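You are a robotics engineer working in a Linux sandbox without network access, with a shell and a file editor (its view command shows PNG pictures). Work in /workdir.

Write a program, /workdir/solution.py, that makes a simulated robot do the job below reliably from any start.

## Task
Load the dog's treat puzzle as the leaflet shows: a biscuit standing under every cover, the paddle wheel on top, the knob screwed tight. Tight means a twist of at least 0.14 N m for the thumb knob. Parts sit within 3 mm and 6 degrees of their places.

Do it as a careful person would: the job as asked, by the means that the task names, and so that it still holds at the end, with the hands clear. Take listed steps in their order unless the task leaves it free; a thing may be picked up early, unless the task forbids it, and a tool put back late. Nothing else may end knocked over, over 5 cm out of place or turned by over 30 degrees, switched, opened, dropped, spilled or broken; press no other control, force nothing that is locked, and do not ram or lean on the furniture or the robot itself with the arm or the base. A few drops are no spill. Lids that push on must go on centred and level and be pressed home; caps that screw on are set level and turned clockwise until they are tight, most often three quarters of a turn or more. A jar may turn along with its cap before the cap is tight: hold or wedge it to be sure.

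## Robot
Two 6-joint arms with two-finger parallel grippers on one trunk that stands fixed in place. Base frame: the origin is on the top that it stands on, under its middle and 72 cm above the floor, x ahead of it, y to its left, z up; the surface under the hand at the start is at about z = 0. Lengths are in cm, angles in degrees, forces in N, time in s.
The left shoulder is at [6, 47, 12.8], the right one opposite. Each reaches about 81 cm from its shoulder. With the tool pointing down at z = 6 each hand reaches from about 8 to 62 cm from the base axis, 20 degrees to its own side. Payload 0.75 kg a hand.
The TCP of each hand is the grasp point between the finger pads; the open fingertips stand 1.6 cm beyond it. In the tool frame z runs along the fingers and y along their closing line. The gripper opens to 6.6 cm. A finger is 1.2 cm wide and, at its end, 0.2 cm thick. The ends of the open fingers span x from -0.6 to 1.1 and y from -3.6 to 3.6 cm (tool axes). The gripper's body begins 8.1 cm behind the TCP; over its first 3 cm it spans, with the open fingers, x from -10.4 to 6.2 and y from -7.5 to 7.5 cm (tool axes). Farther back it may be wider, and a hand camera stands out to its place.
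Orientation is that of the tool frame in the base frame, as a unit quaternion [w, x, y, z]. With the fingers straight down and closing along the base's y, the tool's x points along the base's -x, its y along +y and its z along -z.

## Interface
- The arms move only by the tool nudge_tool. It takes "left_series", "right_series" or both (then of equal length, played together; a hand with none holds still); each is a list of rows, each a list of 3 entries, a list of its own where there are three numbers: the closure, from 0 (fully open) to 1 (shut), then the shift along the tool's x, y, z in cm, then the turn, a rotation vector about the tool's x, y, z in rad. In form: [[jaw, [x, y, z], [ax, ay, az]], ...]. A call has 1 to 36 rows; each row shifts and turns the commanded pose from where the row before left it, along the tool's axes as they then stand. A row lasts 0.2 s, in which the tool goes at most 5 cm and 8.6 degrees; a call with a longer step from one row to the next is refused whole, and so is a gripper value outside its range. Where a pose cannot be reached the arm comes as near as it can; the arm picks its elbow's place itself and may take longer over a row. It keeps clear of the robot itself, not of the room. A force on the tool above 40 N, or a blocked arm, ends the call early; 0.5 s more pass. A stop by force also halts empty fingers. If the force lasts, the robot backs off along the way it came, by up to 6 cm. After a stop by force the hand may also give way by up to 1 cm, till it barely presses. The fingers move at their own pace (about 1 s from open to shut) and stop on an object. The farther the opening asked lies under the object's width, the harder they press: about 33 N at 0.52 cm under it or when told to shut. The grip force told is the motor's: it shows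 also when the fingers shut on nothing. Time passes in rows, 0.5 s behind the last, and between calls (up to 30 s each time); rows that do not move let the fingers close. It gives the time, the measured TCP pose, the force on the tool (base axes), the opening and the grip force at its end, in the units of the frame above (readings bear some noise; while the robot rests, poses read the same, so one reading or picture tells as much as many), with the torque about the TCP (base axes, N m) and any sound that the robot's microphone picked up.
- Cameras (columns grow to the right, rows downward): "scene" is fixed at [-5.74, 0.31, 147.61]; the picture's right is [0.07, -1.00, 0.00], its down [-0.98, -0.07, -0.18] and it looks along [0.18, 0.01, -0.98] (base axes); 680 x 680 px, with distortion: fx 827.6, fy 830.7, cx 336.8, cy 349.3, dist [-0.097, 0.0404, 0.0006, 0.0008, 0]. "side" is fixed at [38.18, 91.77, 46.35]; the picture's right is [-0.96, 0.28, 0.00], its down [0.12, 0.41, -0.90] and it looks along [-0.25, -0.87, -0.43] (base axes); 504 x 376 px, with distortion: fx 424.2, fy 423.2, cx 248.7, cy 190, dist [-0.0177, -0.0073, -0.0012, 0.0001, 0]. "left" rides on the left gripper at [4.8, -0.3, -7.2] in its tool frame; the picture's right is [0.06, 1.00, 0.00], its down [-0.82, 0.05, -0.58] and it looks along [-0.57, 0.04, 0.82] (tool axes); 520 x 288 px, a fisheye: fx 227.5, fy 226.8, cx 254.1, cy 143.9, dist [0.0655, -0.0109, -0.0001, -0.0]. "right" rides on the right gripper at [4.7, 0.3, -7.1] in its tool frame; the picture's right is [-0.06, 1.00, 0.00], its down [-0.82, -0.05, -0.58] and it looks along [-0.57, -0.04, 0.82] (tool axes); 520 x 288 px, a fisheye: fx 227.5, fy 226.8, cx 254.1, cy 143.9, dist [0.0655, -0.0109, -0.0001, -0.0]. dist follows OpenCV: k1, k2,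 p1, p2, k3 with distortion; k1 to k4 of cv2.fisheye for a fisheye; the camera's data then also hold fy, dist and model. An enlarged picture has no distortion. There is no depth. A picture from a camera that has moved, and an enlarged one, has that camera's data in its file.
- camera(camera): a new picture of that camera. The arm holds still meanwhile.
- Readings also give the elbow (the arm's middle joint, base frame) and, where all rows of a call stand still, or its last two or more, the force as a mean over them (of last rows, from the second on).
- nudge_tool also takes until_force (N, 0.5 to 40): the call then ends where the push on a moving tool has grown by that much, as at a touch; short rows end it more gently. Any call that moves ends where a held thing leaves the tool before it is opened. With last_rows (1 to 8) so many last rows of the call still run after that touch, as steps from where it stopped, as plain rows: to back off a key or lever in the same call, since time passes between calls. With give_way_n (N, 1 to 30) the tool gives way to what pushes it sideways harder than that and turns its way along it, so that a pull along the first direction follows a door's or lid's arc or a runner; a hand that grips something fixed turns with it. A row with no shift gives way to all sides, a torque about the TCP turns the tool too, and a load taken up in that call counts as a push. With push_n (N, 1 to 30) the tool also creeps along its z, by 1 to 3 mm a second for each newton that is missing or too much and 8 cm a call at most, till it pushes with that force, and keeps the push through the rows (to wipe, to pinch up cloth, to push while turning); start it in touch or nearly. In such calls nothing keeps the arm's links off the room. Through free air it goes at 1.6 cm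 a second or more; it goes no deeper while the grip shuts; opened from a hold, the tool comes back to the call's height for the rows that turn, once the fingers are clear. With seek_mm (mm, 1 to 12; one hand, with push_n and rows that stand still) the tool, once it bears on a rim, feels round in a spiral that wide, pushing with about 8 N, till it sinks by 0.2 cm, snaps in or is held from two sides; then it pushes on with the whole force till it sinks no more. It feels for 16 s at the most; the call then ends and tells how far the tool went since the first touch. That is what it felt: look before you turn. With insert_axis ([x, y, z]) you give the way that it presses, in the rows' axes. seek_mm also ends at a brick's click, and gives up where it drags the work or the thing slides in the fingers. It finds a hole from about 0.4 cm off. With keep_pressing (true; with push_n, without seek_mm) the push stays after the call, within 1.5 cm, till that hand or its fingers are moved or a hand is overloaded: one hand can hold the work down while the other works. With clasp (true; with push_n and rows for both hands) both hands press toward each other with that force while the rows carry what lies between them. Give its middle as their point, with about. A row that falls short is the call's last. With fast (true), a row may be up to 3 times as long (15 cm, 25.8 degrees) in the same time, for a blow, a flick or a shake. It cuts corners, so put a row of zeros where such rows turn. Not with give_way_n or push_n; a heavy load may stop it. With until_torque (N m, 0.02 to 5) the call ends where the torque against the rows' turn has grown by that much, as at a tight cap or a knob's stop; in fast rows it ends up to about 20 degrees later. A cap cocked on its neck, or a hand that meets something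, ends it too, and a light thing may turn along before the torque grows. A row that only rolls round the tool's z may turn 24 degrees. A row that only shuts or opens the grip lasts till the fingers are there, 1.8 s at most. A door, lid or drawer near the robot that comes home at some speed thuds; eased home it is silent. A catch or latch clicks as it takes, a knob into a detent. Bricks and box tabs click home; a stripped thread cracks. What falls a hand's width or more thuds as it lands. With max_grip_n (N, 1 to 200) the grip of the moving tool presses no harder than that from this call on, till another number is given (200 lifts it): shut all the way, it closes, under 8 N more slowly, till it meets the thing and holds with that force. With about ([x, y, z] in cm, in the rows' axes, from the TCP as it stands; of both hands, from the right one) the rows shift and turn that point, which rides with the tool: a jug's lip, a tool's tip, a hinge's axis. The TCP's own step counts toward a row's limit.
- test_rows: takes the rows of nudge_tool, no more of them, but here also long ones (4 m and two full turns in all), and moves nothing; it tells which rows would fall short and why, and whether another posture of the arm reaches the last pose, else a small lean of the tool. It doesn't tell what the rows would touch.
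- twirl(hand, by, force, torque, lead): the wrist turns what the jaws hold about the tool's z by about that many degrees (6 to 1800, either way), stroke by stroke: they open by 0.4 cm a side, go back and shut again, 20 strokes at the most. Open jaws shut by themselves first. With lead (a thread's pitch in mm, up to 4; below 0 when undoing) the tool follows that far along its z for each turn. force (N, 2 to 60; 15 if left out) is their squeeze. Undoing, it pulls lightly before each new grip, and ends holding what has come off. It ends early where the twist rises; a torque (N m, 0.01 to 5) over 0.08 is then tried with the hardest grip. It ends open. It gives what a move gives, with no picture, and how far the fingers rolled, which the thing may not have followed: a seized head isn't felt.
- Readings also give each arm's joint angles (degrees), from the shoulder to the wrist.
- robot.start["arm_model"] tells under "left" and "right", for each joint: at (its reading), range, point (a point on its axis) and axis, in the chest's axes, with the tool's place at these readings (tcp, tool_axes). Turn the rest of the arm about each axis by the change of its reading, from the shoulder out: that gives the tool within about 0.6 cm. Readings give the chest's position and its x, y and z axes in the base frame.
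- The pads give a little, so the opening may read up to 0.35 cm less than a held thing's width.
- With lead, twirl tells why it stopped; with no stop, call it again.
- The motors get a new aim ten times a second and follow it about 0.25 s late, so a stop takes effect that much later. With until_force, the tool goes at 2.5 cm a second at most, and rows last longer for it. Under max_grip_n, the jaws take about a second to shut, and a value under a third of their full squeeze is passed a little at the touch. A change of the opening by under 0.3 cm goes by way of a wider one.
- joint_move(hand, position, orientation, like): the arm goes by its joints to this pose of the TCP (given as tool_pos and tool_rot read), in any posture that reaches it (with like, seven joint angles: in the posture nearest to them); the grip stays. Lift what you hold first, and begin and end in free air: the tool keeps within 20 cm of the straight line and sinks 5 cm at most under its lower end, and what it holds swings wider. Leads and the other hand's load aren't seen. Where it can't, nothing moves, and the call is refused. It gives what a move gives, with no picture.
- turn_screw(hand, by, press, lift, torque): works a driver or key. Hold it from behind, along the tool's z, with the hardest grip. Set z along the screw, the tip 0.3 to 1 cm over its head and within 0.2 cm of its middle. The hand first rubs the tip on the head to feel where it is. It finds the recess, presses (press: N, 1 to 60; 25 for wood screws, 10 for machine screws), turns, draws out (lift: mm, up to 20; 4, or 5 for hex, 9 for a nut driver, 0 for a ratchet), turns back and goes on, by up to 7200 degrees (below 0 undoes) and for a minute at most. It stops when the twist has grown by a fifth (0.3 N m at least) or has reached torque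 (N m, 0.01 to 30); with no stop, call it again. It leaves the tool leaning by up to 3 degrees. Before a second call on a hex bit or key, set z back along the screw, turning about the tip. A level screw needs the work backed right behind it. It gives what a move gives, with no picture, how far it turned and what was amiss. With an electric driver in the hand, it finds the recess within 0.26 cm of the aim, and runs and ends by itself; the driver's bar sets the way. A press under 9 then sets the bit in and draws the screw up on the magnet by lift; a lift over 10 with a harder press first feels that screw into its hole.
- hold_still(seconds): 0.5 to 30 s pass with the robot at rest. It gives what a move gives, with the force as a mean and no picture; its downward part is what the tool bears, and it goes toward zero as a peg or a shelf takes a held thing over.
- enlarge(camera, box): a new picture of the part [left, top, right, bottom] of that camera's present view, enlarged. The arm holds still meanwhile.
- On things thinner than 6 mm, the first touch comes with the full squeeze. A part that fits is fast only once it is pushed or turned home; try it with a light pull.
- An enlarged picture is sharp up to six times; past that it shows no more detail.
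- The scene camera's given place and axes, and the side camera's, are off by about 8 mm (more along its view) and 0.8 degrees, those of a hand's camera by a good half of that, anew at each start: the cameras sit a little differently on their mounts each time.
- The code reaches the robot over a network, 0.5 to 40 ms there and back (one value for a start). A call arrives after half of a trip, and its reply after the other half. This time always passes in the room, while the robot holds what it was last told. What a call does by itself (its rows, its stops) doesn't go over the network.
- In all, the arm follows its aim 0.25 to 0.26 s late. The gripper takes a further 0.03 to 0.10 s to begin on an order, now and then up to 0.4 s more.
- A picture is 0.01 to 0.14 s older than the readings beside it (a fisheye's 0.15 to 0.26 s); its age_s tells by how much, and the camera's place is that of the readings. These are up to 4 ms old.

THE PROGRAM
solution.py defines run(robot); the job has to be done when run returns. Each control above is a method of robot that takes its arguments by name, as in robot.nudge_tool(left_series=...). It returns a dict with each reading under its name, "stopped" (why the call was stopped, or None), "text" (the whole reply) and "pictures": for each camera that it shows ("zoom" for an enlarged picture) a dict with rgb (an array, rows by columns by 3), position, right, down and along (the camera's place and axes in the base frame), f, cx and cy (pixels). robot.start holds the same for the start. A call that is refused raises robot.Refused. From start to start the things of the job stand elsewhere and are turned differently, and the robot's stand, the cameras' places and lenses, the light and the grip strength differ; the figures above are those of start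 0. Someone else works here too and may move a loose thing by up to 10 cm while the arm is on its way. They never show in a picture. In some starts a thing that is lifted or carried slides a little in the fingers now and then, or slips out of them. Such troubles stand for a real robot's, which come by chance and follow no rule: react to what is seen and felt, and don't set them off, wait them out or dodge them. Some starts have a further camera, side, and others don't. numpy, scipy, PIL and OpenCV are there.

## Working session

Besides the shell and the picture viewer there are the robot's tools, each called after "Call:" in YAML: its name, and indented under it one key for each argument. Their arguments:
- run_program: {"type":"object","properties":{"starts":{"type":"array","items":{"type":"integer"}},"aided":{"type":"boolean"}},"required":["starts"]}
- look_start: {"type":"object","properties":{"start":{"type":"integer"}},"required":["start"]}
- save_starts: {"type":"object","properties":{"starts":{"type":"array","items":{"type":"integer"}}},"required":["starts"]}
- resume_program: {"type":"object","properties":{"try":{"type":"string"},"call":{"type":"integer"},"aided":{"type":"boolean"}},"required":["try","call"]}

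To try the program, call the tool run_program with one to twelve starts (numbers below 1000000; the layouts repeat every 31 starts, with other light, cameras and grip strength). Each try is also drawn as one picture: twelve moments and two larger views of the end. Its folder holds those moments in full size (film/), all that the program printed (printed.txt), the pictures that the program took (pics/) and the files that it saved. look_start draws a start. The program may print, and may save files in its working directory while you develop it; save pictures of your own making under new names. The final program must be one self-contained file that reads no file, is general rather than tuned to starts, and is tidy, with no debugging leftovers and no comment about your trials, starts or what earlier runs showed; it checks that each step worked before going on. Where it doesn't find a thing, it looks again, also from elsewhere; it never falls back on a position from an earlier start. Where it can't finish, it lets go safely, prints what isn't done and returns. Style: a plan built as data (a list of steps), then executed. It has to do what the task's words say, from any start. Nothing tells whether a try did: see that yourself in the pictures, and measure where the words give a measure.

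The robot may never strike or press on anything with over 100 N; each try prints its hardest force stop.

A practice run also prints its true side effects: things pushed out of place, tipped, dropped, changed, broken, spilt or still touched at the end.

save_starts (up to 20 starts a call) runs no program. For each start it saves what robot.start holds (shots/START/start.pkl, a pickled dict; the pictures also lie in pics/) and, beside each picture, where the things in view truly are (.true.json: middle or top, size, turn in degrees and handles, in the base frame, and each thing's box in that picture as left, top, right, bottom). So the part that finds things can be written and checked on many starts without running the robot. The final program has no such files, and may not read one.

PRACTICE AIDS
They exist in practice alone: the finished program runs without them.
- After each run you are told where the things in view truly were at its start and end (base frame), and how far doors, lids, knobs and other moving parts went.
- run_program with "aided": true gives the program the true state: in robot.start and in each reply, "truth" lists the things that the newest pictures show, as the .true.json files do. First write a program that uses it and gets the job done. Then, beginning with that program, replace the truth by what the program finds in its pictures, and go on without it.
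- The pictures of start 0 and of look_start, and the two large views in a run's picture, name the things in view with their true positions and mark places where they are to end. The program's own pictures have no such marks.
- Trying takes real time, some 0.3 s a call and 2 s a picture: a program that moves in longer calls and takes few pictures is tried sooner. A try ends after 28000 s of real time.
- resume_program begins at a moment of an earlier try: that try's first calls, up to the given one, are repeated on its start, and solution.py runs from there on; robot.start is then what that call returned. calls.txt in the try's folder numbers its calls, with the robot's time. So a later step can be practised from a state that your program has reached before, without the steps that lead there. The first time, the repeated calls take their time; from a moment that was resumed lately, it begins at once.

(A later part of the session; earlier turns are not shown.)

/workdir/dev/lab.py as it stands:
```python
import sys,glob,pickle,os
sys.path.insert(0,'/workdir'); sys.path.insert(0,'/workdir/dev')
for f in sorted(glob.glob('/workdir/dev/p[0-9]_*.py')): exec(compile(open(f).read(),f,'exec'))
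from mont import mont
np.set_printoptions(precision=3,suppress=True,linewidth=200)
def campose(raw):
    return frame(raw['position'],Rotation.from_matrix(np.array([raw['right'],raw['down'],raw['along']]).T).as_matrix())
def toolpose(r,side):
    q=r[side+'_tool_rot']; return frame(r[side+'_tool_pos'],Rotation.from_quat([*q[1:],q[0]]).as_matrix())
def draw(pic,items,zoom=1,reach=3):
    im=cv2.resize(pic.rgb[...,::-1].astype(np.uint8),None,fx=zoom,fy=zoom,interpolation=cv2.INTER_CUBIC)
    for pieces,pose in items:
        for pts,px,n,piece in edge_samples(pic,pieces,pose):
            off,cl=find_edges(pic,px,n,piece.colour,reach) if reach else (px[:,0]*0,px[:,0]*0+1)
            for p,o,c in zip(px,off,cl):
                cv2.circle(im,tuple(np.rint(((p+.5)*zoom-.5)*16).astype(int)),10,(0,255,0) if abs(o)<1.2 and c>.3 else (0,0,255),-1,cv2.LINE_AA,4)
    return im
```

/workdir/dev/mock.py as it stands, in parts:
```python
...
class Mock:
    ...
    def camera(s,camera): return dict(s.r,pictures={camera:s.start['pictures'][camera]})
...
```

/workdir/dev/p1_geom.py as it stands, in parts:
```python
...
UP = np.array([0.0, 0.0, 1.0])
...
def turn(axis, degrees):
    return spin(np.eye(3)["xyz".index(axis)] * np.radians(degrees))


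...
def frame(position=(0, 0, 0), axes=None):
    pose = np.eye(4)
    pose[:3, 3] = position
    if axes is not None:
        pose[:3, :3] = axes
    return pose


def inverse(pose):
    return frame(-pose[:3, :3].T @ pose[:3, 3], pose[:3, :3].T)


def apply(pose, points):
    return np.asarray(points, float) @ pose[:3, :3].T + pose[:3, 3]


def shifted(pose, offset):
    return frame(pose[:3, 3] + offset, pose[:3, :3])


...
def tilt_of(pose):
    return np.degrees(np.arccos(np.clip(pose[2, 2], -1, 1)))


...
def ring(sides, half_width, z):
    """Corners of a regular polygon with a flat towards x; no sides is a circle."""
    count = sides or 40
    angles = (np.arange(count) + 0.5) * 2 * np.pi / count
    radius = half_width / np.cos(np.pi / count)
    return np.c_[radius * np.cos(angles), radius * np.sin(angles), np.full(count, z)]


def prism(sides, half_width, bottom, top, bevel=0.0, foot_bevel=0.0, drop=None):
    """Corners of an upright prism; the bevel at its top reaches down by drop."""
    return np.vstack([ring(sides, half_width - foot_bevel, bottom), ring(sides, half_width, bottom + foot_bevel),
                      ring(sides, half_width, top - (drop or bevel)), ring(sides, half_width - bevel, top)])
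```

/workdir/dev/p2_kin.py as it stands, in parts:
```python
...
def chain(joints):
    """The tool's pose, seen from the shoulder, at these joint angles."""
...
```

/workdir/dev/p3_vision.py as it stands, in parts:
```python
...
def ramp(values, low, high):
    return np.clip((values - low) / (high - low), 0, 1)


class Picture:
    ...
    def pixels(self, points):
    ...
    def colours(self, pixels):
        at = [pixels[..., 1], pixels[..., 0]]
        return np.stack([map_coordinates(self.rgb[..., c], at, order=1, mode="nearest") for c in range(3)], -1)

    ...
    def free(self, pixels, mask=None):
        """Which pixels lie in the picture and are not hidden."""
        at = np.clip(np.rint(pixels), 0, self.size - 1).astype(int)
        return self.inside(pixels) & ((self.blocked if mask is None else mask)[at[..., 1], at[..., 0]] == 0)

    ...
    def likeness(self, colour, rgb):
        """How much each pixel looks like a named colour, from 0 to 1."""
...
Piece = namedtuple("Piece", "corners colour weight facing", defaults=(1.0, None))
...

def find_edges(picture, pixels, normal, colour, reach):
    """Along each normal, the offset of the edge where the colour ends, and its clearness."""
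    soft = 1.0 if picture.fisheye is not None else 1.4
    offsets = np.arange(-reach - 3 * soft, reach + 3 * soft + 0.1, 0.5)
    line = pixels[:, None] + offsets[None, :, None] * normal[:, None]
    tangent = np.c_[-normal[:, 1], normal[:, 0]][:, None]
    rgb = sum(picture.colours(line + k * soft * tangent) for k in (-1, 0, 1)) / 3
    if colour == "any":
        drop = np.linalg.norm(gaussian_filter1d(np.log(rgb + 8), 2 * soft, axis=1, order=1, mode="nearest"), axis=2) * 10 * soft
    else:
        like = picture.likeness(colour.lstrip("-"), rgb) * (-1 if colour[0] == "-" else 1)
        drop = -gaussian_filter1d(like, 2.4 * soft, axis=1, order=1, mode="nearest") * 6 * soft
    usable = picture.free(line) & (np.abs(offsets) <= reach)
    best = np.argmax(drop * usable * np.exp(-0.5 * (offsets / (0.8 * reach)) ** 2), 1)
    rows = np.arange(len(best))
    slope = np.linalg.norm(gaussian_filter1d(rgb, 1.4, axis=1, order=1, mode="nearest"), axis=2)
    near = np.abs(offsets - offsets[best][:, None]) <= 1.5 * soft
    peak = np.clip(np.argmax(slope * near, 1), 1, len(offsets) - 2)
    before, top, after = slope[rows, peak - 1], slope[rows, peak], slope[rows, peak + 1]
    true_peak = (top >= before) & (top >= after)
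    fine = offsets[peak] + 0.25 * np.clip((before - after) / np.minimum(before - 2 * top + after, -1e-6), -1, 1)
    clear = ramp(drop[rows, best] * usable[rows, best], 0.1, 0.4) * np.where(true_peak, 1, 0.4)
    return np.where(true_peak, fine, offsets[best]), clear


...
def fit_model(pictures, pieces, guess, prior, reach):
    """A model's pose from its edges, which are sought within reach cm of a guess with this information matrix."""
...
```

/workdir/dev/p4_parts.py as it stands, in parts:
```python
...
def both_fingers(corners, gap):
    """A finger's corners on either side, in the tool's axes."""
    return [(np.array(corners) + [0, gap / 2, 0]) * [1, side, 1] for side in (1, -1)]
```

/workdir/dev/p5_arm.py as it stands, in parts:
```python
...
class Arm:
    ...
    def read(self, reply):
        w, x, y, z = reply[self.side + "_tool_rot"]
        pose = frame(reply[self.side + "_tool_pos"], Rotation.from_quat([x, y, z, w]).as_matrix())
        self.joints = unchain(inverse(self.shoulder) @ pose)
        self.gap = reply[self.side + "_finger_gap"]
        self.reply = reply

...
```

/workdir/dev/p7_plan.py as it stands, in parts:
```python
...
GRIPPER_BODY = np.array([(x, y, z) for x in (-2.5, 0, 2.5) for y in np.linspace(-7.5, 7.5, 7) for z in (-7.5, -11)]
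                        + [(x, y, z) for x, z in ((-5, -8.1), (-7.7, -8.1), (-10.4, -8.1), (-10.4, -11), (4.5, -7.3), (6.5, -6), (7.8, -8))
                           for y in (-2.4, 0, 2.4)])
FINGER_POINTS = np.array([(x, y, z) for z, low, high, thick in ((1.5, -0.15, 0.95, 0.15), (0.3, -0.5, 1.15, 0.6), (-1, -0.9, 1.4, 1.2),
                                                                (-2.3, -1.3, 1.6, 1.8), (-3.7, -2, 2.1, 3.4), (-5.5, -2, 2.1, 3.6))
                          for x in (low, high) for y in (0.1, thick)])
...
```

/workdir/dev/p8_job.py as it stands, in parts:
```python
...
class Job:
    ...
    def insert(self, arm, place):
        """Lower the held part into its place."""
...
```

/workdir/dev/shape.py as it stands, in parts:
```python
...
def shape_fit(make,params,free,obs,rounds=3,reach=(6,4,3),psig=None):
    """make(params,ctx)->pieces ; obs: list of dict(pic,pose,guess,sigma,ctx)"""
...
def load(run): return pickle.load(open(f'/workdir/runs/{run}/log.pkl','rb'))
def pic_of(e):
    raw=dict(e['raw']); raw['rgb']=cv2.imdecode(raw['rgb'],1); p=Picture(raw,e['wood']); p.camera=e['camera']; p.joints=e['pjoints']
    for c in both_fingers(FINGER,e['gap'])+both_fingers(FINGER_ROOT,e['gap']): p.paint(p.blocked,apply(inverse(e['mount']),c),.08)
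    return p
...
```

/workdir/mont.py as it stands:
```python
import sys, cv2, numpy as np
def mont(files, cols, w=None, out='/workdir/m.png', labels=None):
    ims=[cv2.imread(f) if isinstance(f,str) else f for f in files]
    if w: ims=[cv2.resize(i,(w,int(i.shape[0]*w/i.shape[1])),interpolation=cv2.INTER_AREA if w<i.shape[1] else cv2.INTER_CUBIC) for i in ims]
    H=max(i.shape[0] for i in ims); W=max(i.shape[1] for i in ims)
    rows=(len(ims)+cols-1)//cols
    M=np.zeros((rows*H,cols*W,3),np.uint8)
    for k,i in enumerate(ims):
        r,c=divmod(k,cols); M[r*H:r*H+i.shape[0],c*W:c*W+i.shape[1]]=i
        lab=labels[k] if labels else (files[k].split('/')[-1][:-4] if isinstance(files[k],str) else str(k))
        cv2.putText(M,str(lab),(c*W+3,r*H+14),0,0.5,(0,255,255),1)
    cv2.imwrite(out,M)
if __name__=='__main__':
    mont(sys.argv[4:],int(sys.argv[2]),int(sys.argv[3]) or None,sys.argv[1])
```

Call:
run_program:
  starts: [0,1]
  aided: true

```text
start 0: the program ran to its end; ended at 17 s after 702 calls; force stops 0; side effects: none; picture: runs/010_start0/film.png
truly, at the start (base frame, cm): treat puzzle board middle [29.5, 2.4, 4.2], turned -176.0 degrees; dog biscuit middle [23.0, 38.6, 0.9], turned -4.0 degrees; round cover middle [43.2, -22.2, 1.8], turned -37.0 degrees; dog biscuit middle [39.9, 39.4, 1.3], turned 117.0 degrees; square cover middle [28.3, -34.9, 1.8], turned -98.0 degrees; dog biscuit middle [10.1, 9.8, 1.3], turned -140.0 degrees; hexagonal cover middle [24.3, -27.6, 1.8], turned 84.0 degrees; dog biscuit middle [8.7, 21.0, 1.3], turned 17.0 degrees; round cover middle [12.1, -22.1, 1.8], turned -132.0 degrees; dog biscuit middle [7.5, 27.9, 1.3], turned 11.0 degrees; square cover middle [10.4, -5.0, 1.8], turned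 103.0 degrees; dog biscuit middle [19.8, 22.9, 2.0], turned -90.0 degrees; hexagonal cover middle [28.9, -18.5, 1.8], turned -64.0 degrees; spinner hub middle [46.7, 6.6, 2.0], turned 172.0 degrees; paddle wheel middle [40.3, 26.9, 0.8], turned 87.0 degrees; thumb knob middle [44.4, -32.3, 1.0], turned 104.0 degrees
truly, at the end (base frame, cm): treat puzzle board middle [29.5, 2.4, 4.2], turned -176.0 degrees; dog biscuit middle [23.0, 38.6, 0.9], turned -4.0 degrees; round cover middle [43.2, -22.2, 1.8], turned -37.0 degrees; dog biscuit middle [39.9, 39.4, 1.3], turned 117.0 degrees; square cover middle [28.3, -34.9, 1.8], turned -98.0 degrees; dog biscuit middle [10.1, 9.8, 1.3], turned -140.0 degrees; hexagonal cover middle [24.3, -27.6, 1.8], turned 84.0 degrees; dog biscuit middle [8.7, 21.0, 1.3], turned 17.0 degrees; round cover middle [12.1, -22.1, 1.8], turned -132.0 degrees; dog biscuit middle [7.5, 27.9, 1.3], turned 11.0 degrees; square cover middle [10.4, -5.0, 1.8], turned 103.0 degrees; dog biscuit middle [19.8, 22.9, 2.0], turned -90.0 degrees; hexagonal cover middle [28.9, -18.5, 1.8], turned -64.0 degrees; spinner hub middle [46.7, 6.6, 2.0], turned 172.0 degrees; paddle wheel middle [40.3, 26.9, 0.8], turned 87.0 degrees; thumb knob middle [44.4, -32.3, 1.0], turned 104.0 degrees

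start 1: the program ran to its end; ended at 37 s after 702 calls; force stops 0; side effects: none; picture: runs/010_start1/film.png
truly, at the start (base frame, cm): treat puzzle board middle [33.3, -2.9, 4.2], turned -88.0 degrees; dog biscuit middle [19.6, 15.8, 2.0], turned -135.0 degrees; round cover middle [28.4, -35.2, 1.8], turned -71.0 degrees; dog biscuit middle [11.2, 0.7, 1.3], turned -171.0 degrees; square cover middle [27.7, -25.0, 1.8], turned 76.0 degrees; dog biscuit middle [37.3, 37.3, 1.3], turned -93.0 degrees; hexagonal cover middle [22.3, -45.2, 1.8], turned 156.0 degrees; dog biscuit middle [1.4, 12.1, 1.3], turned 51.0 degrees; round cover middle [14.0, -17.6, 1.8], turned 71.0 degrees; dog biscuit middle [28.8, 38.5, 1.3], turned -103.0 degrees; square cover middle [38.9, -21.1, 1.8], turned -95.0 degrees; dog biscuit middle [14.8, -6.4, 1.3], turned -159.0 degrees; hexagonal cover middle [15.4, -27.9, 1.8], turned -89.0 degrees; spinner hub middle [15.4, -32.1, 2.0], turned 119.0 degrees; paddle wheel middle [42.5, 24.1, 0.8], turned 93.0 degrees; thumb knob middle [39.8, -41.0, 1.0], turned -46.0 degrees
truly, at the end (base frame, cm): treat puzzle board middle [33.3, -2.9, 4.2], turned -88.0 degrees; dog biscuit middle [19.6, 15.8, 2.0], turned -135.0 degrees; round cover middle [28.4, -35.2, 1.8], turned -71.0 degrees; dog biscuit middle [11.2, 0.7, 1.3], turned -171.0 degrees; square cover middle [27.7, -25.0, 1.8], turned 76.0 degrees; dog biscuit middle [37.3, 37.3, 1.3], turned -93.0 degrees; hexagonal cover middle [22.3, -45.2, 1.8], turned 156.0 degrees; dog biscuit middle [1.4, 12.1, 1.3], turned 51.0 degrees; round cover middle [14.0, -17.6, 1.8], turned 71.0 degrees; dog biscuit middle [28.8, 38.5, 1.3], turned -103.0 degrees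; square cover middle [38.9, -21.1, 1.8], turned -95.0 degrees; dog biscuit middle [14.8, -6.4, 1.3], turned -159.0 degrees; hexagonal cover middle [15.4, -27.9, 1.8], turned -89.0 degrees; spinner hub middle [15.4, -32.1, 2.0], turned 119.0 degrees; paddle wheel middle [42.5, 24.1, 0.8], turned 93.0 degrees; thumb knob middle [39.8, -41.0, 1.0], turned -46.0 degrees
```

```bash
cd /workdir/dev; export OMP_NUM_THREADS=1 OPENBLAS_NUM_THREADS=1; python3 - <<'E'
import pickle,re,collections
D=[d for r in (0,1) for d in pickle.load(open(f'/workdir/runs/010_start{r}/reach.pkl','rb'))]
print(len(D))
C=collections.Counter(re.sub(r'[-\d.]+','N',d['text'])[:260] for d in D)
for k,v in C.most_common(12): print(v,repr(k))
for d in D[:40]:
    if d['keys']: print(d['keys']); break
E
```

```text
1400
1094 'every row is in reach'
29 "right hand would fall short: row N, N, N, N, N, N, N, N (row N: the arm would meet the robot's body; short by N cm and N degrees; no clear posture reaches the last pose from here; it does with the tool turned by [N, N, N] degrees about the base axes)"
24 "left hand would fall short: row N, N, N, N, N, N, N, N, N, N, N (row N: the arm would meet the robot's body; short by N cm and N degrees; no clear posture reaches the last pose from here)"
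21 "left hand would fall short: row N, N, N, N, N, N, N, N, N, N (row N: the arm would meet the robot's body; short by N cm and N degrees; no clear posture reaches the last pose from here)"
16 "right hand would fall short: row N, N, N, N, N, N, N, N (row N: the arm would meet the robot's body; short by N cm and N degrees; no clear posture reaches the last pose from here)"
13 "left hand would fall short: row N, N, N, N, N, N, N, N (row N: the arm would meet the robot's body; short by N cm and N degrees; no clear posture reaches the last pose from here; it does with the tool turned by [N, N, N] degrees about the base axes)"
13 "left hand would fall short: row N, N, N, N, N (row N: the arm would meet the robot's body; short by N cm and N degrees; no clear posture reaches the last pose from here; it does with the tool turned by [N, N, N] degrees about the base axes)"
13 "right hand would fall short: row N, N, N, N, N, N, N, N, N (row N: the arm would meet the robot's body; short by N cm and N degrees; no clear posture reaches the last pose from here)"
10 "right hand would fall short: row N, N, N, N (row N: the arm would meet the robot's body; short by N cm and N degrees; no clear posture reaches the last pose from here; it does with the tool turned by [N, N, N] degrees about the base axes)"
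10 "right hand would fall short: row N, N, N, N, N, N, N, N, N, N, N (row N: the arm would meet the robot's body; short by N cm and N degrees; no clear posture reaches the last pose from here)"
8 "right hand would fall short: row N (row N: the arm would meet the robot's body; short by N cm and N degrees; no clear posture reaches the last pose from here; it does with the tool turned by [N, N, N] degrees about the base axes)"
8 "left hand would fall short: row N, N, N, N, N, N, N, N, N, N (row N: the arm would meet the robot's body; short by N cm and N degrees; no clear posture reaches the last pose from here; it does with the tool turned by [N, N, N] degrees about the base axes)"
{'right hand would fall short': "row 16, 17, 18, 19, 20, 21, 22, 23 (row 16: the arm would meet the robot's body; short by 0.6 cm and 0.0 degrees; no clear posture reaches the last pose from here; it does with the tool turned by [6.0, 14.0, 2.0] degrees about the base axes)"}
```

```bash
cd /workdir/dev; export OMP_NUM_THREADS=1 OPENBLAS_NUM_THREADS=1; cat > t_reach.py <<'E'
from lab import *
import re,collections
D=[d for r in (0,1) for d in pickle.load(open(f'/workdir/runs/010_start{r}/reach.pkl','rb'))]
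why=collections.Counter()
S=[]  # side, joints, ok
for d in D:
    if not d['keys']:
        for q in d['way'][-7::3]: S.append((d['side'],q,1))
        continue
    t=list(d['keys'].values())[0]
    rows=list(map(int,re.findall(r'\d+',t.split('(')[0]))); w=re.search(r'row \d+: ([^;]*);',t)[1]; why[w]+=1
    if 'body' not in w: continue
    k=rows[0]-1; S.append((d['side'],d['way'][k],0))
    if k: S.append((d['side'],d['way'][k-1],1))
print(why)
def geo(side,q):
    sh=np.array([6,47*(1 if side=='left' else -1),12.8]); T=shifted(chain(q),sh); return sh,T
if __name__=='__main__':
    import matplotlib; 
E
python3 - <<'E'
import sys; sys.path.insert(0,'/workdir/dev')
from t_reach import *
im=np.full((900,1400,3),255,np.uint8)
for side,q,ok in S:
    sh,T=geo(side,q); 
    if side=='right': T=np.diag([1,-1,1,1])@T@np.diag([1,-1,1,1]); sh=sh*[1,-1,1]
    p=T[:3,3]; w=p-20*T[:3,2]
    col=(0,180,0) if ok else (0,0,255)
    cv2.circle(im,(int(180+(58-p[1])*0+ (58-p[1])*8-150),int(440-p[0]*10)),2,col,-1)
    b=apply(T,[0,0,-9]); cv2.circle(im,(int(730+(58-b[1])*8),int(440-b[0]*10)),2,col,-1)
    if p[1]>21 or abs(p[1])>21:
        cv2.circle(im,(int(30+np.hypot(*(w-sh)[:2])*15),int(880-w[2]*13)),2,col,-1)
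        cv2.circle(im,(int(730+np.hypot(*(b-sh)[:2])*15),int(880-b[2]*13)),2,col,-1)
cv2.imwrite('/workdir/m.png',im)
E
```

```text
Counter({"the arm would meet the robot's body": 306})
```

View /workdir/m.png

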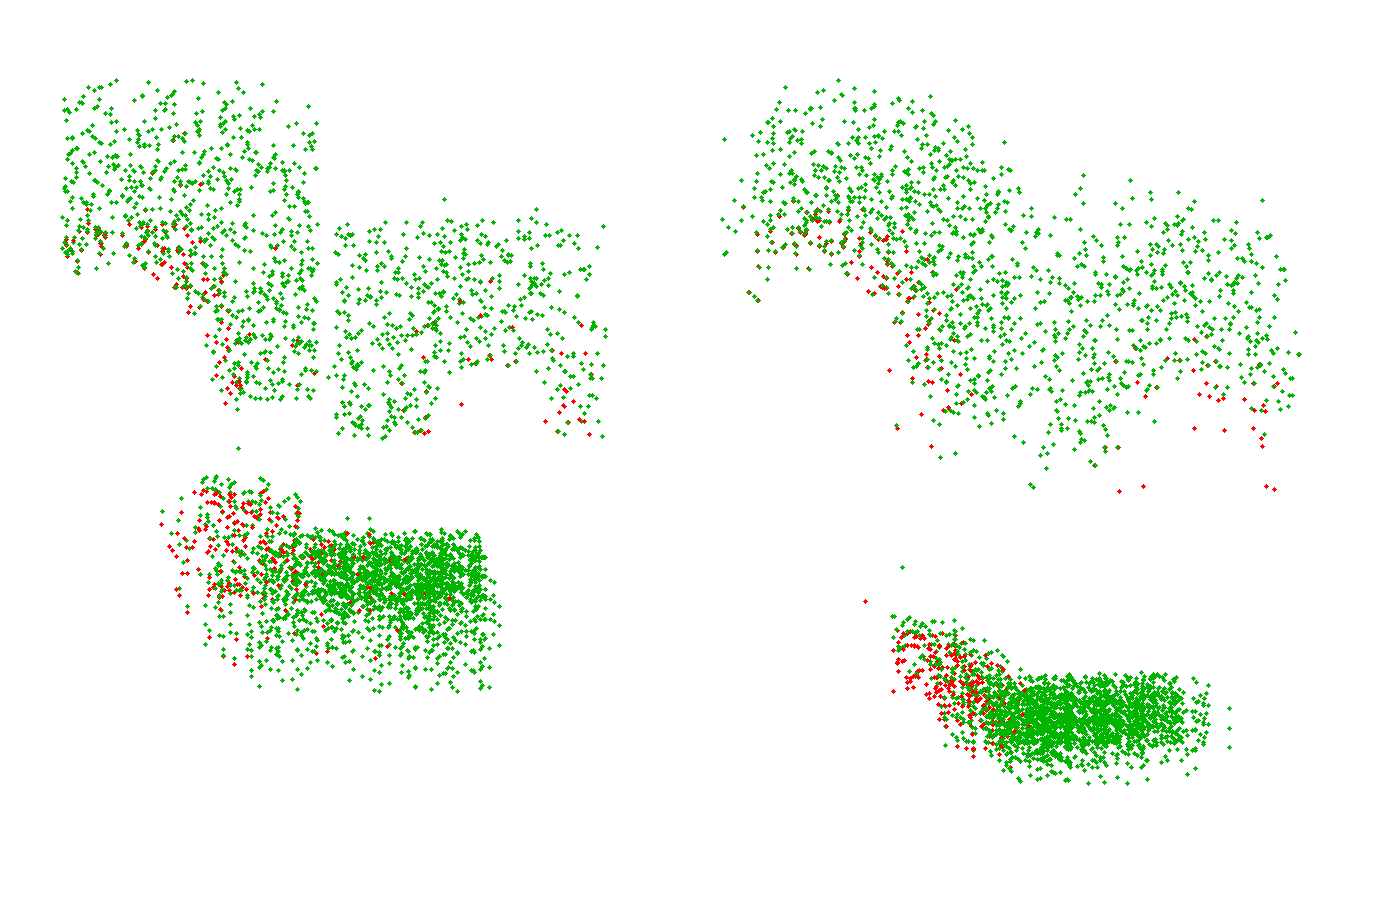

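```bash
cd /workdir/dev; export OMP_NUM_THREADS=1 OPENBLAS_NUM_THREADS=1; cat > t_reach2.py <<'E'
from t_reach import *
from scipy.optimize import minimize
Q=np.array([q for _,q,_ in S]); ok=np.array([o for *_,o in S]); sg=np.array([1 if s=='left' else -1 for s,*_ in S])
T=chain(Q)  # from the shoulder
sh=np.c_[np.full(len(Q),6),47*sg,np.full(len(Q),12.8)]
P=T[:,:3,3]+sh
near=np.hypot(P[:,0],P[:,1])<30
def segdist(p,a,b):
    d=b-a; t=np.clip(((p-a)*d).sum(-1)/((d*d).sum(-1)+1e-9),0,1); return np.linalg.norm(p-a-t[...,None]*d,axis=-1)
def report(m,sel,name):
    bad=m[ok[sel]==0]; good=m[ok[sel]==1]
    print(name,'bad margin pct',np.percentile(bad,[50,90,97,100]).round(2),'good pct',np.percentile(good,[0,.3,1,3,10]).round(2),'errors',(bad>0).sum(),(good<0).sum(),len(bad),len(good))
def fit(f,x0,sel,name):
    y=2*ok[sel]-1
    best=None
    for tr in range(4):
        x=np.array(x0,float)+np.random.default_rng(tr).normal(0,.8*(tr>0),len(x0))
        for s in (1,.3):
            r=minimize(lambda x:np.sum(np.log1p(np.logaddexp(0,-y*f(x,sel)/s)))+1e-3*np.sum((x-x0)**2),x,method='L-BFGS-B',options=dict(maxiter=120)); x=r.x
        if best is None or r.fun<best.fun: best=r
    print(name,best.fun.round(1),best.x.round(2)); report(f(best.x,sel),sel,name); return best.x
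def own(x,sel):
    out=[]
    for c in x[2:].reshape(-1,4):
        for s in (1,-1):
            p=T[sel,:3,:3]@(c[:3]*[1,s,1])+T[sel,:3,3]
            out.append(segdist(p,np.array([0,0,x[0]]),np.array([0,0,x[1]]))-c[3])
    return np.min(out,0)
sel=~near&(np.hypot(*T[:,:2,3].T)<28)
fit(own,[-8,0,0,0,-10,18],sel,'own1')
fit(own,[-8,0,0,3,-10,16,-8,0,-10,12],sel,'own2')
fit(own,[-8,0,0,3,-10,16,-8,0,-10,12,5,0,-8,12,0,0,-1,12],sel,'own4')
E
timeout 500 python3 t_reach2.py
```

```text
Counter({"the arm would meet the robot's body": 306})
own1 246.8 [-8.07 -8.07  0.01  3.05 -4.9  14.49]
own1 bad margin pct [0.01 1.84 5.02 8.48] good pct [-1.42 -1.1  -0.68 -0.08  0.68] errors 107 51 214 1435
own2 217.4 [ -8.17  -8.17   0.14   3.39  -4.07  13.9   -6.46  -0.9  -14.5   14.8 ]
own2 bad margin pct [-0.15  1.07  1.98  4.58] good pct [-1.42 -0.99 -0.66 -0.1   0.62] errors 95 51 214 1435
own4 203.0 [ -8.15  -8.15  -0.11   5.67  -8.54  13.22  -6.78   0.98 -14.57  14.54   5.9    0.42 -12.93  11.42   0.17  -3.42  -3.08  13.41]
own4 bad margin pct [-0.16  0.79  1.47  2.57] good pct [-1.57 -1.19 -0.61 -0.08  0.54] errors 88 48 214 1435
```

```bash
cd /workdir/dev; export OMP_NUM_THREADS=1 OPENBLAS_NUM_THREADS=1; cat > t_reach3.py <<'E'
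exec(open('t_reach2.py').read().split('def own')[0])
extra=np.array([(x,y,z) for x in (-7,0,3) for y in (-3,3) for z in (-15,)]+[(0,0,-20)])
shape=np.vstack(both_fingers(FINGER_POINTS,6.6)+[GRIPPER_BODY,extra])
X=np.einsum('nij,kj->nki',T[:,:3,:3],shape)+P[:,None]
def own(x,sel):
    return (np.linalg.norm(X[sel]-(sh[sel]+[0,0,x[0]])[:,None],axis=2)-x[1]).min(1)
sel=~near&(np.hypot(*T[:,:2,3].T)<32)
fit(own,[-8,12],sel,'own')
def own(x,sel):
    return np.maximum(np.linalg.norm((X[sel]-sh[sel][:,None])[...,:2],axis=2)-x[1],X[sel][...,2]-x[0]).min(1)
fit(own,[10,12],sel,'owncyl')
def pole(x,sel):
    return np.minimum(np.hypot(X[sel][...,0]-x[0],X[sel][...,1])-x[1],np.linalg.norm(X[sel]-[0,0,x[2]],axis=2)-x[3]).min(1)
x=fit(pole,[-1,4,0,7],near,'pole')
m=pole(x,near); idx=np.where(near)[0]
for i in idx[(ok[near]==0)&(m>1)][:14]: print(sg[i],P[i].round(1),(P[i]-20*T[i,:3,2]).round(1),Q[i].round(0))
E
timeout 500 python3 t_reach3.py
```

```text
Counter({"the arm would meet the robot's body": 306})
own 257.9 [-10.52  11.26]
own bad margin pct [0.1  1.15 1.48 2.42] good pct [-1.82 -1.31 -0.78 -0.18  0.7 ] errors 120 69 214 1741
owncyl 218.9 [ 8.44 10.48]
owncyl bad margin pct [-0.01  0.71  1.26  4.31] good pct [-1.39 -0.88 -0.43  0.01  0.6 ] errors 103 51 214 1741
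pole 122.6 [-3.    2.46  3.05  4.61]
pole bad margin pct [ 0.15  1.98 18.83 20.13] good pct [-1.47 -0.62 -0.18  0.61  1.9 ] errors 50 21 92 1781
-1 [  5.9 -26.5   4.3] [ -3.7 -38.5  17.2] [139. -15. 165. -70.  55. 143.]
1 [12.6 13.1  7.7] [ 2.   5.8 23. ] [-96.  20. 102.  30.  87.  40.]
-1 [  6.7 -22.4   6.9] [  1.9 -34.4  22.3] [108. -29. 160. -58.  29. -93.]
-1 [  8.3 -26.2   2.4] [  6.7 -31.4  21.6] [  87.  -22.  157.   -8.   30. -160.]
1 [ 5.4 24.6  5.8] [ 1.6 34.5 22.8] [-110.  -30.  160.   41.   32.  108.]
-1 [  9.9 -24.5   6.4] [  2.3 -34.9  21.8] [107. -30. 162. -59.  37. -82.]
1 [  6.1 -13.4   3.5] [ 1.1 -7.  21.8] [-95.  45.  61.  19.  58. -51.]
-1 [  1.2 -18.9   4.8] [-0.  -8.4 21.7] [ 99.  18. 108.   1.  86.   2.]
1 [ 9.4 25.2  5.5] [10.7 35.7 22.5] [ -67.  -33.  161.  -35.   27. -123.]
-1 [  3.4 -16.6  10.7] [-5.9 -4.4 23.6] [106.  24.  94. -17. 109. 160.]
1 [ 11.5 -10.9  14.4] [-1.4 -9.9 29.7] [-97.  53.  30.  40.  97.  92.]
-1 [14.4 10.4  5.1] [ 1.4  2.3 17.9] [ 95.  38.  81. -60.  52.  99.]
1 [15.8  0.5 14.5] [ 3.  -0.7 29.8] [-94.  26.  77.  40.  85.  74.]
-1 [ 1.  -9.2  5.2] [ -6.8 -16.4  22.1] [113.   8. 122. -43.  46. -80.]
```

```bash
cd /workdir/dev; export OMP_NUM_THREADS=1 OPENBLAS_NUM_THREADS=1; python3 - <<'E'
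s=open('p3_vision.py').read()
old=s[s.index('def find_edges'):s.index('    usable = picture.free(line)')]
new='''def find_edges(picture, pixels, normal, colour, reach):
    """Along each normal, the offset of the edge where the colour ends, and its clearness.

    Gloss and shade wash colours out, so within a short reach an edge of any sort counts too."""
    soft = 1.0 if picture.fisheye is not None else 1.4
    offsets = np.arange(-reach - 3 * soft, reach + 3 * soft + 0.1, 0.5)
    line = pixels[:, None] + offsets[None, :, None] * normal[:, None]
    tangent = np.c_[-normal[:, 1], normal[:, 0]][:, None]
    rgb = sum(picture.colours(line + k * soft * tangent) for k in (-1, 0, 1)) / 3
    drop = np.linalg.norm(gaussian_filter1d(np.log(rgb + 8), 2 * soft, axis=1, order=1, mode="nearest"), axis=2) * 10 * soft
    if colour != "any":
        like = picture.likeness(colour.lstrip("-"), rgb) * (-1 if colour[0] == "-" else 1)
        fading = -gaussian_filter1d(like, 2.4 * soft, axis=1, order=1, mode="nearest") * 6 * soft
        drop = fading + 0.25 * ramp(drop, 0.15, 0.5) * (reach < 4 * soft)
'''
s=s.replace(old,new)
open('p3_vision.py','w').write(s)
E
cat > t_refit.py <<'E'
from shape import *
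import collections
R=collections.defaultdict(list)
for run in sys.argv[1:]:
    L=load(run); cache={}
    for i,f in enumerate(L):
        if f['tag']!='fit' or i<100: continue
        ps=[cache.setdefault(k,None) or cache.__setitem__(k,pic_of(L[k])) or cache[k] for k in f['pictures']]
        if len(cache)>30: cache={}
        if len(ps)>2 or ps[0].fisheye is not None or len(ps)==2: continue
        pcs=[Piece(*q) for q in f['pieces']]
        n=fit_model(ps,pcs,f['guess'],f['prior'],f['reach'])
        w=fit_model(ps,pcs,f['guess']@frame([1.6,1.3,0],turn('z',25)),f['prior'],f['reach'])
        e=L[f['pictures'][0]]
        R[pcs[0].colour,'held' if e['gap']<6 else 'free'].append((f['fit'][2],n.share,w.share,np.linalg.norm((n.pose-f['fit'][0])[:3,3])))
for k,v in R.items():
    v=np.array(v); print(k,len(v)); print('  old',np.sort(v[:,0]).round(2)[:14]); print('  new',np.sort(v[:,1]).round(2)[:14]); print('  wrong',np.sort(v[:,2])[::-1].round(2)[:8],'shift',v[:,3].max().round(2))
E
timeout 550 python3 t_refit.py 009_start0 009_start1 009_start3
```

```text
('tan', 'free') 24
  old [0.   0.79 0.82 0.83 0.84 0.84 0.85 0.86 0.87 0.87 0.88 0.89 0.89 0.9 ]
  new [0.05 0.86 0.86 0.87 0.87 0.87 0.88 0.88 0.88 0.89 0.89 0.89 0.9  0.9 ]
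  wrong [0.08 0.06 0.06 0.06 0.06 0.05 0.05 0.05] shift 0.01
('tan', 'held') 34
  old [0.61 0.64 0.66 0.68 0.71 0.71 0.72 0.72 0.73 0.74 0.76 0.76 0.77 0.78]
  new [0.66 0.67 0.73 0.73 0.75 0.76 0.76 0.79 0.8  0.82 0.83 0.83 0.86 0.86]
  wrong [0.14 0.13 0.12 0.11 0.11 0.1  0.09 0.08] shift 0.05
('yellow', 'free') 2
  old [0.89 1.  ]
  new [0.99 1.  ]
  wrong [0.03 0.03] shift 0.01
('yellow', 'held') 8
  old [0.08 0.08 0.09 0.14 0.15 0.15 0.16 0.19]
  new [0.09 0.12 0.17 0.17 0.19 0.22 0.22 0.23]
  wrong [0.16 0.14 0.12 0.1  0.1  0.09 0.07 0.01] shift 0.03
('orange', 'free') 1
  old [0.55]
  new [0.74]
  wrong [0.08] shift 0.07
('orange', 'held') 2
  old [0.6  0.79]
  new [0.94 0.97]
  wrong [0.08 0.08] shift 0.01
('blue', 'free') 1
  old [0.88]
  new [0.96]
  wrong [0.08] shift 0.0
('blue', 'held') 2
  old [0.73 0.95]
  new [0.91 0.95]
  wrong [0.11 0.03] shift 0.0
```

```bash
cd /workdir/dev; export OMP_NUM_THREADS=1 OPENBLAS_NUM_THREADS=1; cat > t_bisc.py <<'E'
from shape import *
obs=[]
for run in ('009_start0','009_start1','009_start3'):
    L=load(run)
    for i,f in enumerate(L):
        if f['tag']=='fit' and i>100 and f['pieces'][0][1]=='tan' and len(f['pictures'])==1 and f['fit'][2]>.6:
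            e=L[f['pictures'][0]]; p=pic_of(e); pose=f['fit'][0].copy()
            if e['gap']<6:
                if L[i+1]['tag']=='inserted': continue
                g=f['guess']; sig=np.array([.3,.3,.4,.03,.03,.01])
            else:
                g=pose.copy(); ly=tilt_of(g)>45
                g[2,3]=.95 if ly else (0.7 if g[2,3]>.55 else 0); sig=np.array([.1,.3,.3,.05,.01,.01]) if ly else np.array([.3,.3,.1,.005,.005,.01])
            obs.append(dict(pic=p,pose=inverse(p.camera)@pose,guess=inverse(p.camera)@g,sigma=sig,tag=(run[-1],i,e['gap']<6)))
def make(p,c): return [Piece(prism(0,p['r'],0,p['h'],p['b'],p['b']),'tan'),Piece(ring(0,p['c'],p['ch']),'core',facing=UP)]
P=shape_fit(make,dict(r=.94,h=2.6,b=.15,c=.5,ch=2.6),['r','b','c','ch'],obs,reach=(4,4,3))
for o in obs: print(o['tag'],((o['pic'].camera@o['pose'])-(o['pic'].camera@o['guess']))[:3,3].round(2),end='; ')
mont([cv2.resize(draw(o['pic'],[(make(P,0),o['pose'])],2,3)[200:-200,200:-200],(440,440),interpolation=cv2.INTER_AREA) for o in obs[:6]],3)
E
timeout 550 python3 t_bisc.py
```

```text
round 0 n 7062 mad 0.23 r=0.955(0.001) b=0.155(0.002) c=0.490(0.001) ch=2.606(0.003)
round 1 n 7031 mad 0.22 r=0.955(0.001) b=0.157(0.002) c=0.490(0.001) ch=2.604(0.003)
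round 2 n 7090 mad 0.22 r=0.955(0.001) b=0.157(0.002) c=0.490(0.001) ch=2.604(0.003)
('0', 140, False) [ 0.03 -0.05  0.03]; ('0', 150, True) [ 0.05 -0.11 -0.09]; ('0', 169, False) [ 0.   -0.05  0.05]; ('0', 177, True) [ 0.05 -0.05 -0.12]; ('0', 194, False) [-0.   -0.05  0.06]; ('0', 202, True) [ 0.06 -0.09 -0.13]; ('0', 218, False) [ 0.01  0.06 -0.09]; ('0', 228, True) [-0.   -0.06 -0.15]; ('0', 244, False) [ 0.05 -0.04  0.05]; ('0', 254, True) [ 0.05 -0.06 -0.12]; ('0', 273, False) [ 0.   -0.02 -0.01]; ('0', 363, False) [-0.01 -0.09 -0.11]; ('0', 454, False) [-0.   -0.1  -0.09]; ('0', 545, False) [-0.01 -0.1  -0.1 ]; ('0', 633, False) [-0.01 -0.1  -0.1 ]; ('0', 728, False) [-0.   -0.1  -0.11]; ('1', 123, False) [0.01 0.06 0.08]; ('1', 133, True) [ 0.07  0.07 -0.19]; ('1', 151, False) [ 0.05 -0.01  0.12]; ('1', 161, True) [ 0.03 -0.   -0.1 ]; ('1', 257, False) [-0.    0.06  0.1 ]; ('1', 269, True) [ 0.06  0.1  -0.25]; ('1', 285, False) [ 0.04 -0.04 -0.18]; ('1', 295, True) [ 0.02  0.03 -0.17]; ('1', 312, False) [ 0.04 -0.05  0.09]; ('1', 320, True) [ 0.01  0.07 -0.13]; ('1', 335, False) [ 0.07 -0.01  0.16]; ('1', 345, True) [ 0.02  0.01 -0.35]; ('3', 117, False) [0.37 0.13 0.02]; ('3', 118, False) [0.44 0.17 0.03]; ('3', 138, False) [ 0.03 -0.03  0.03]; ('3', 148, True) [ 0.05 -0.08 -0.14]; ('3', 168, False) [0.   0.06 0.04]; ('3', 178, True) [ 0.07  0.05 -0.09]; ('3', 202, False) [ 0.07 -0.03  0.11]; ('3', 212, True) [ 0.04 -0.1  -0.16]; ('3', 227, False) [ 0.06 -0.03  0.11]; ('3', 237, True) [ 0.07 -0.06 -0.16]; ('3', 255, False) [0.02 0.06 0.04]; ('3', 265, True) [ 0.05  0.08 -0.08]; ('3', 281, False) [-0.03 -0.01  0.03]; ('3', 291, True) [ 0.15 -0.02 -0.18]; 
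```

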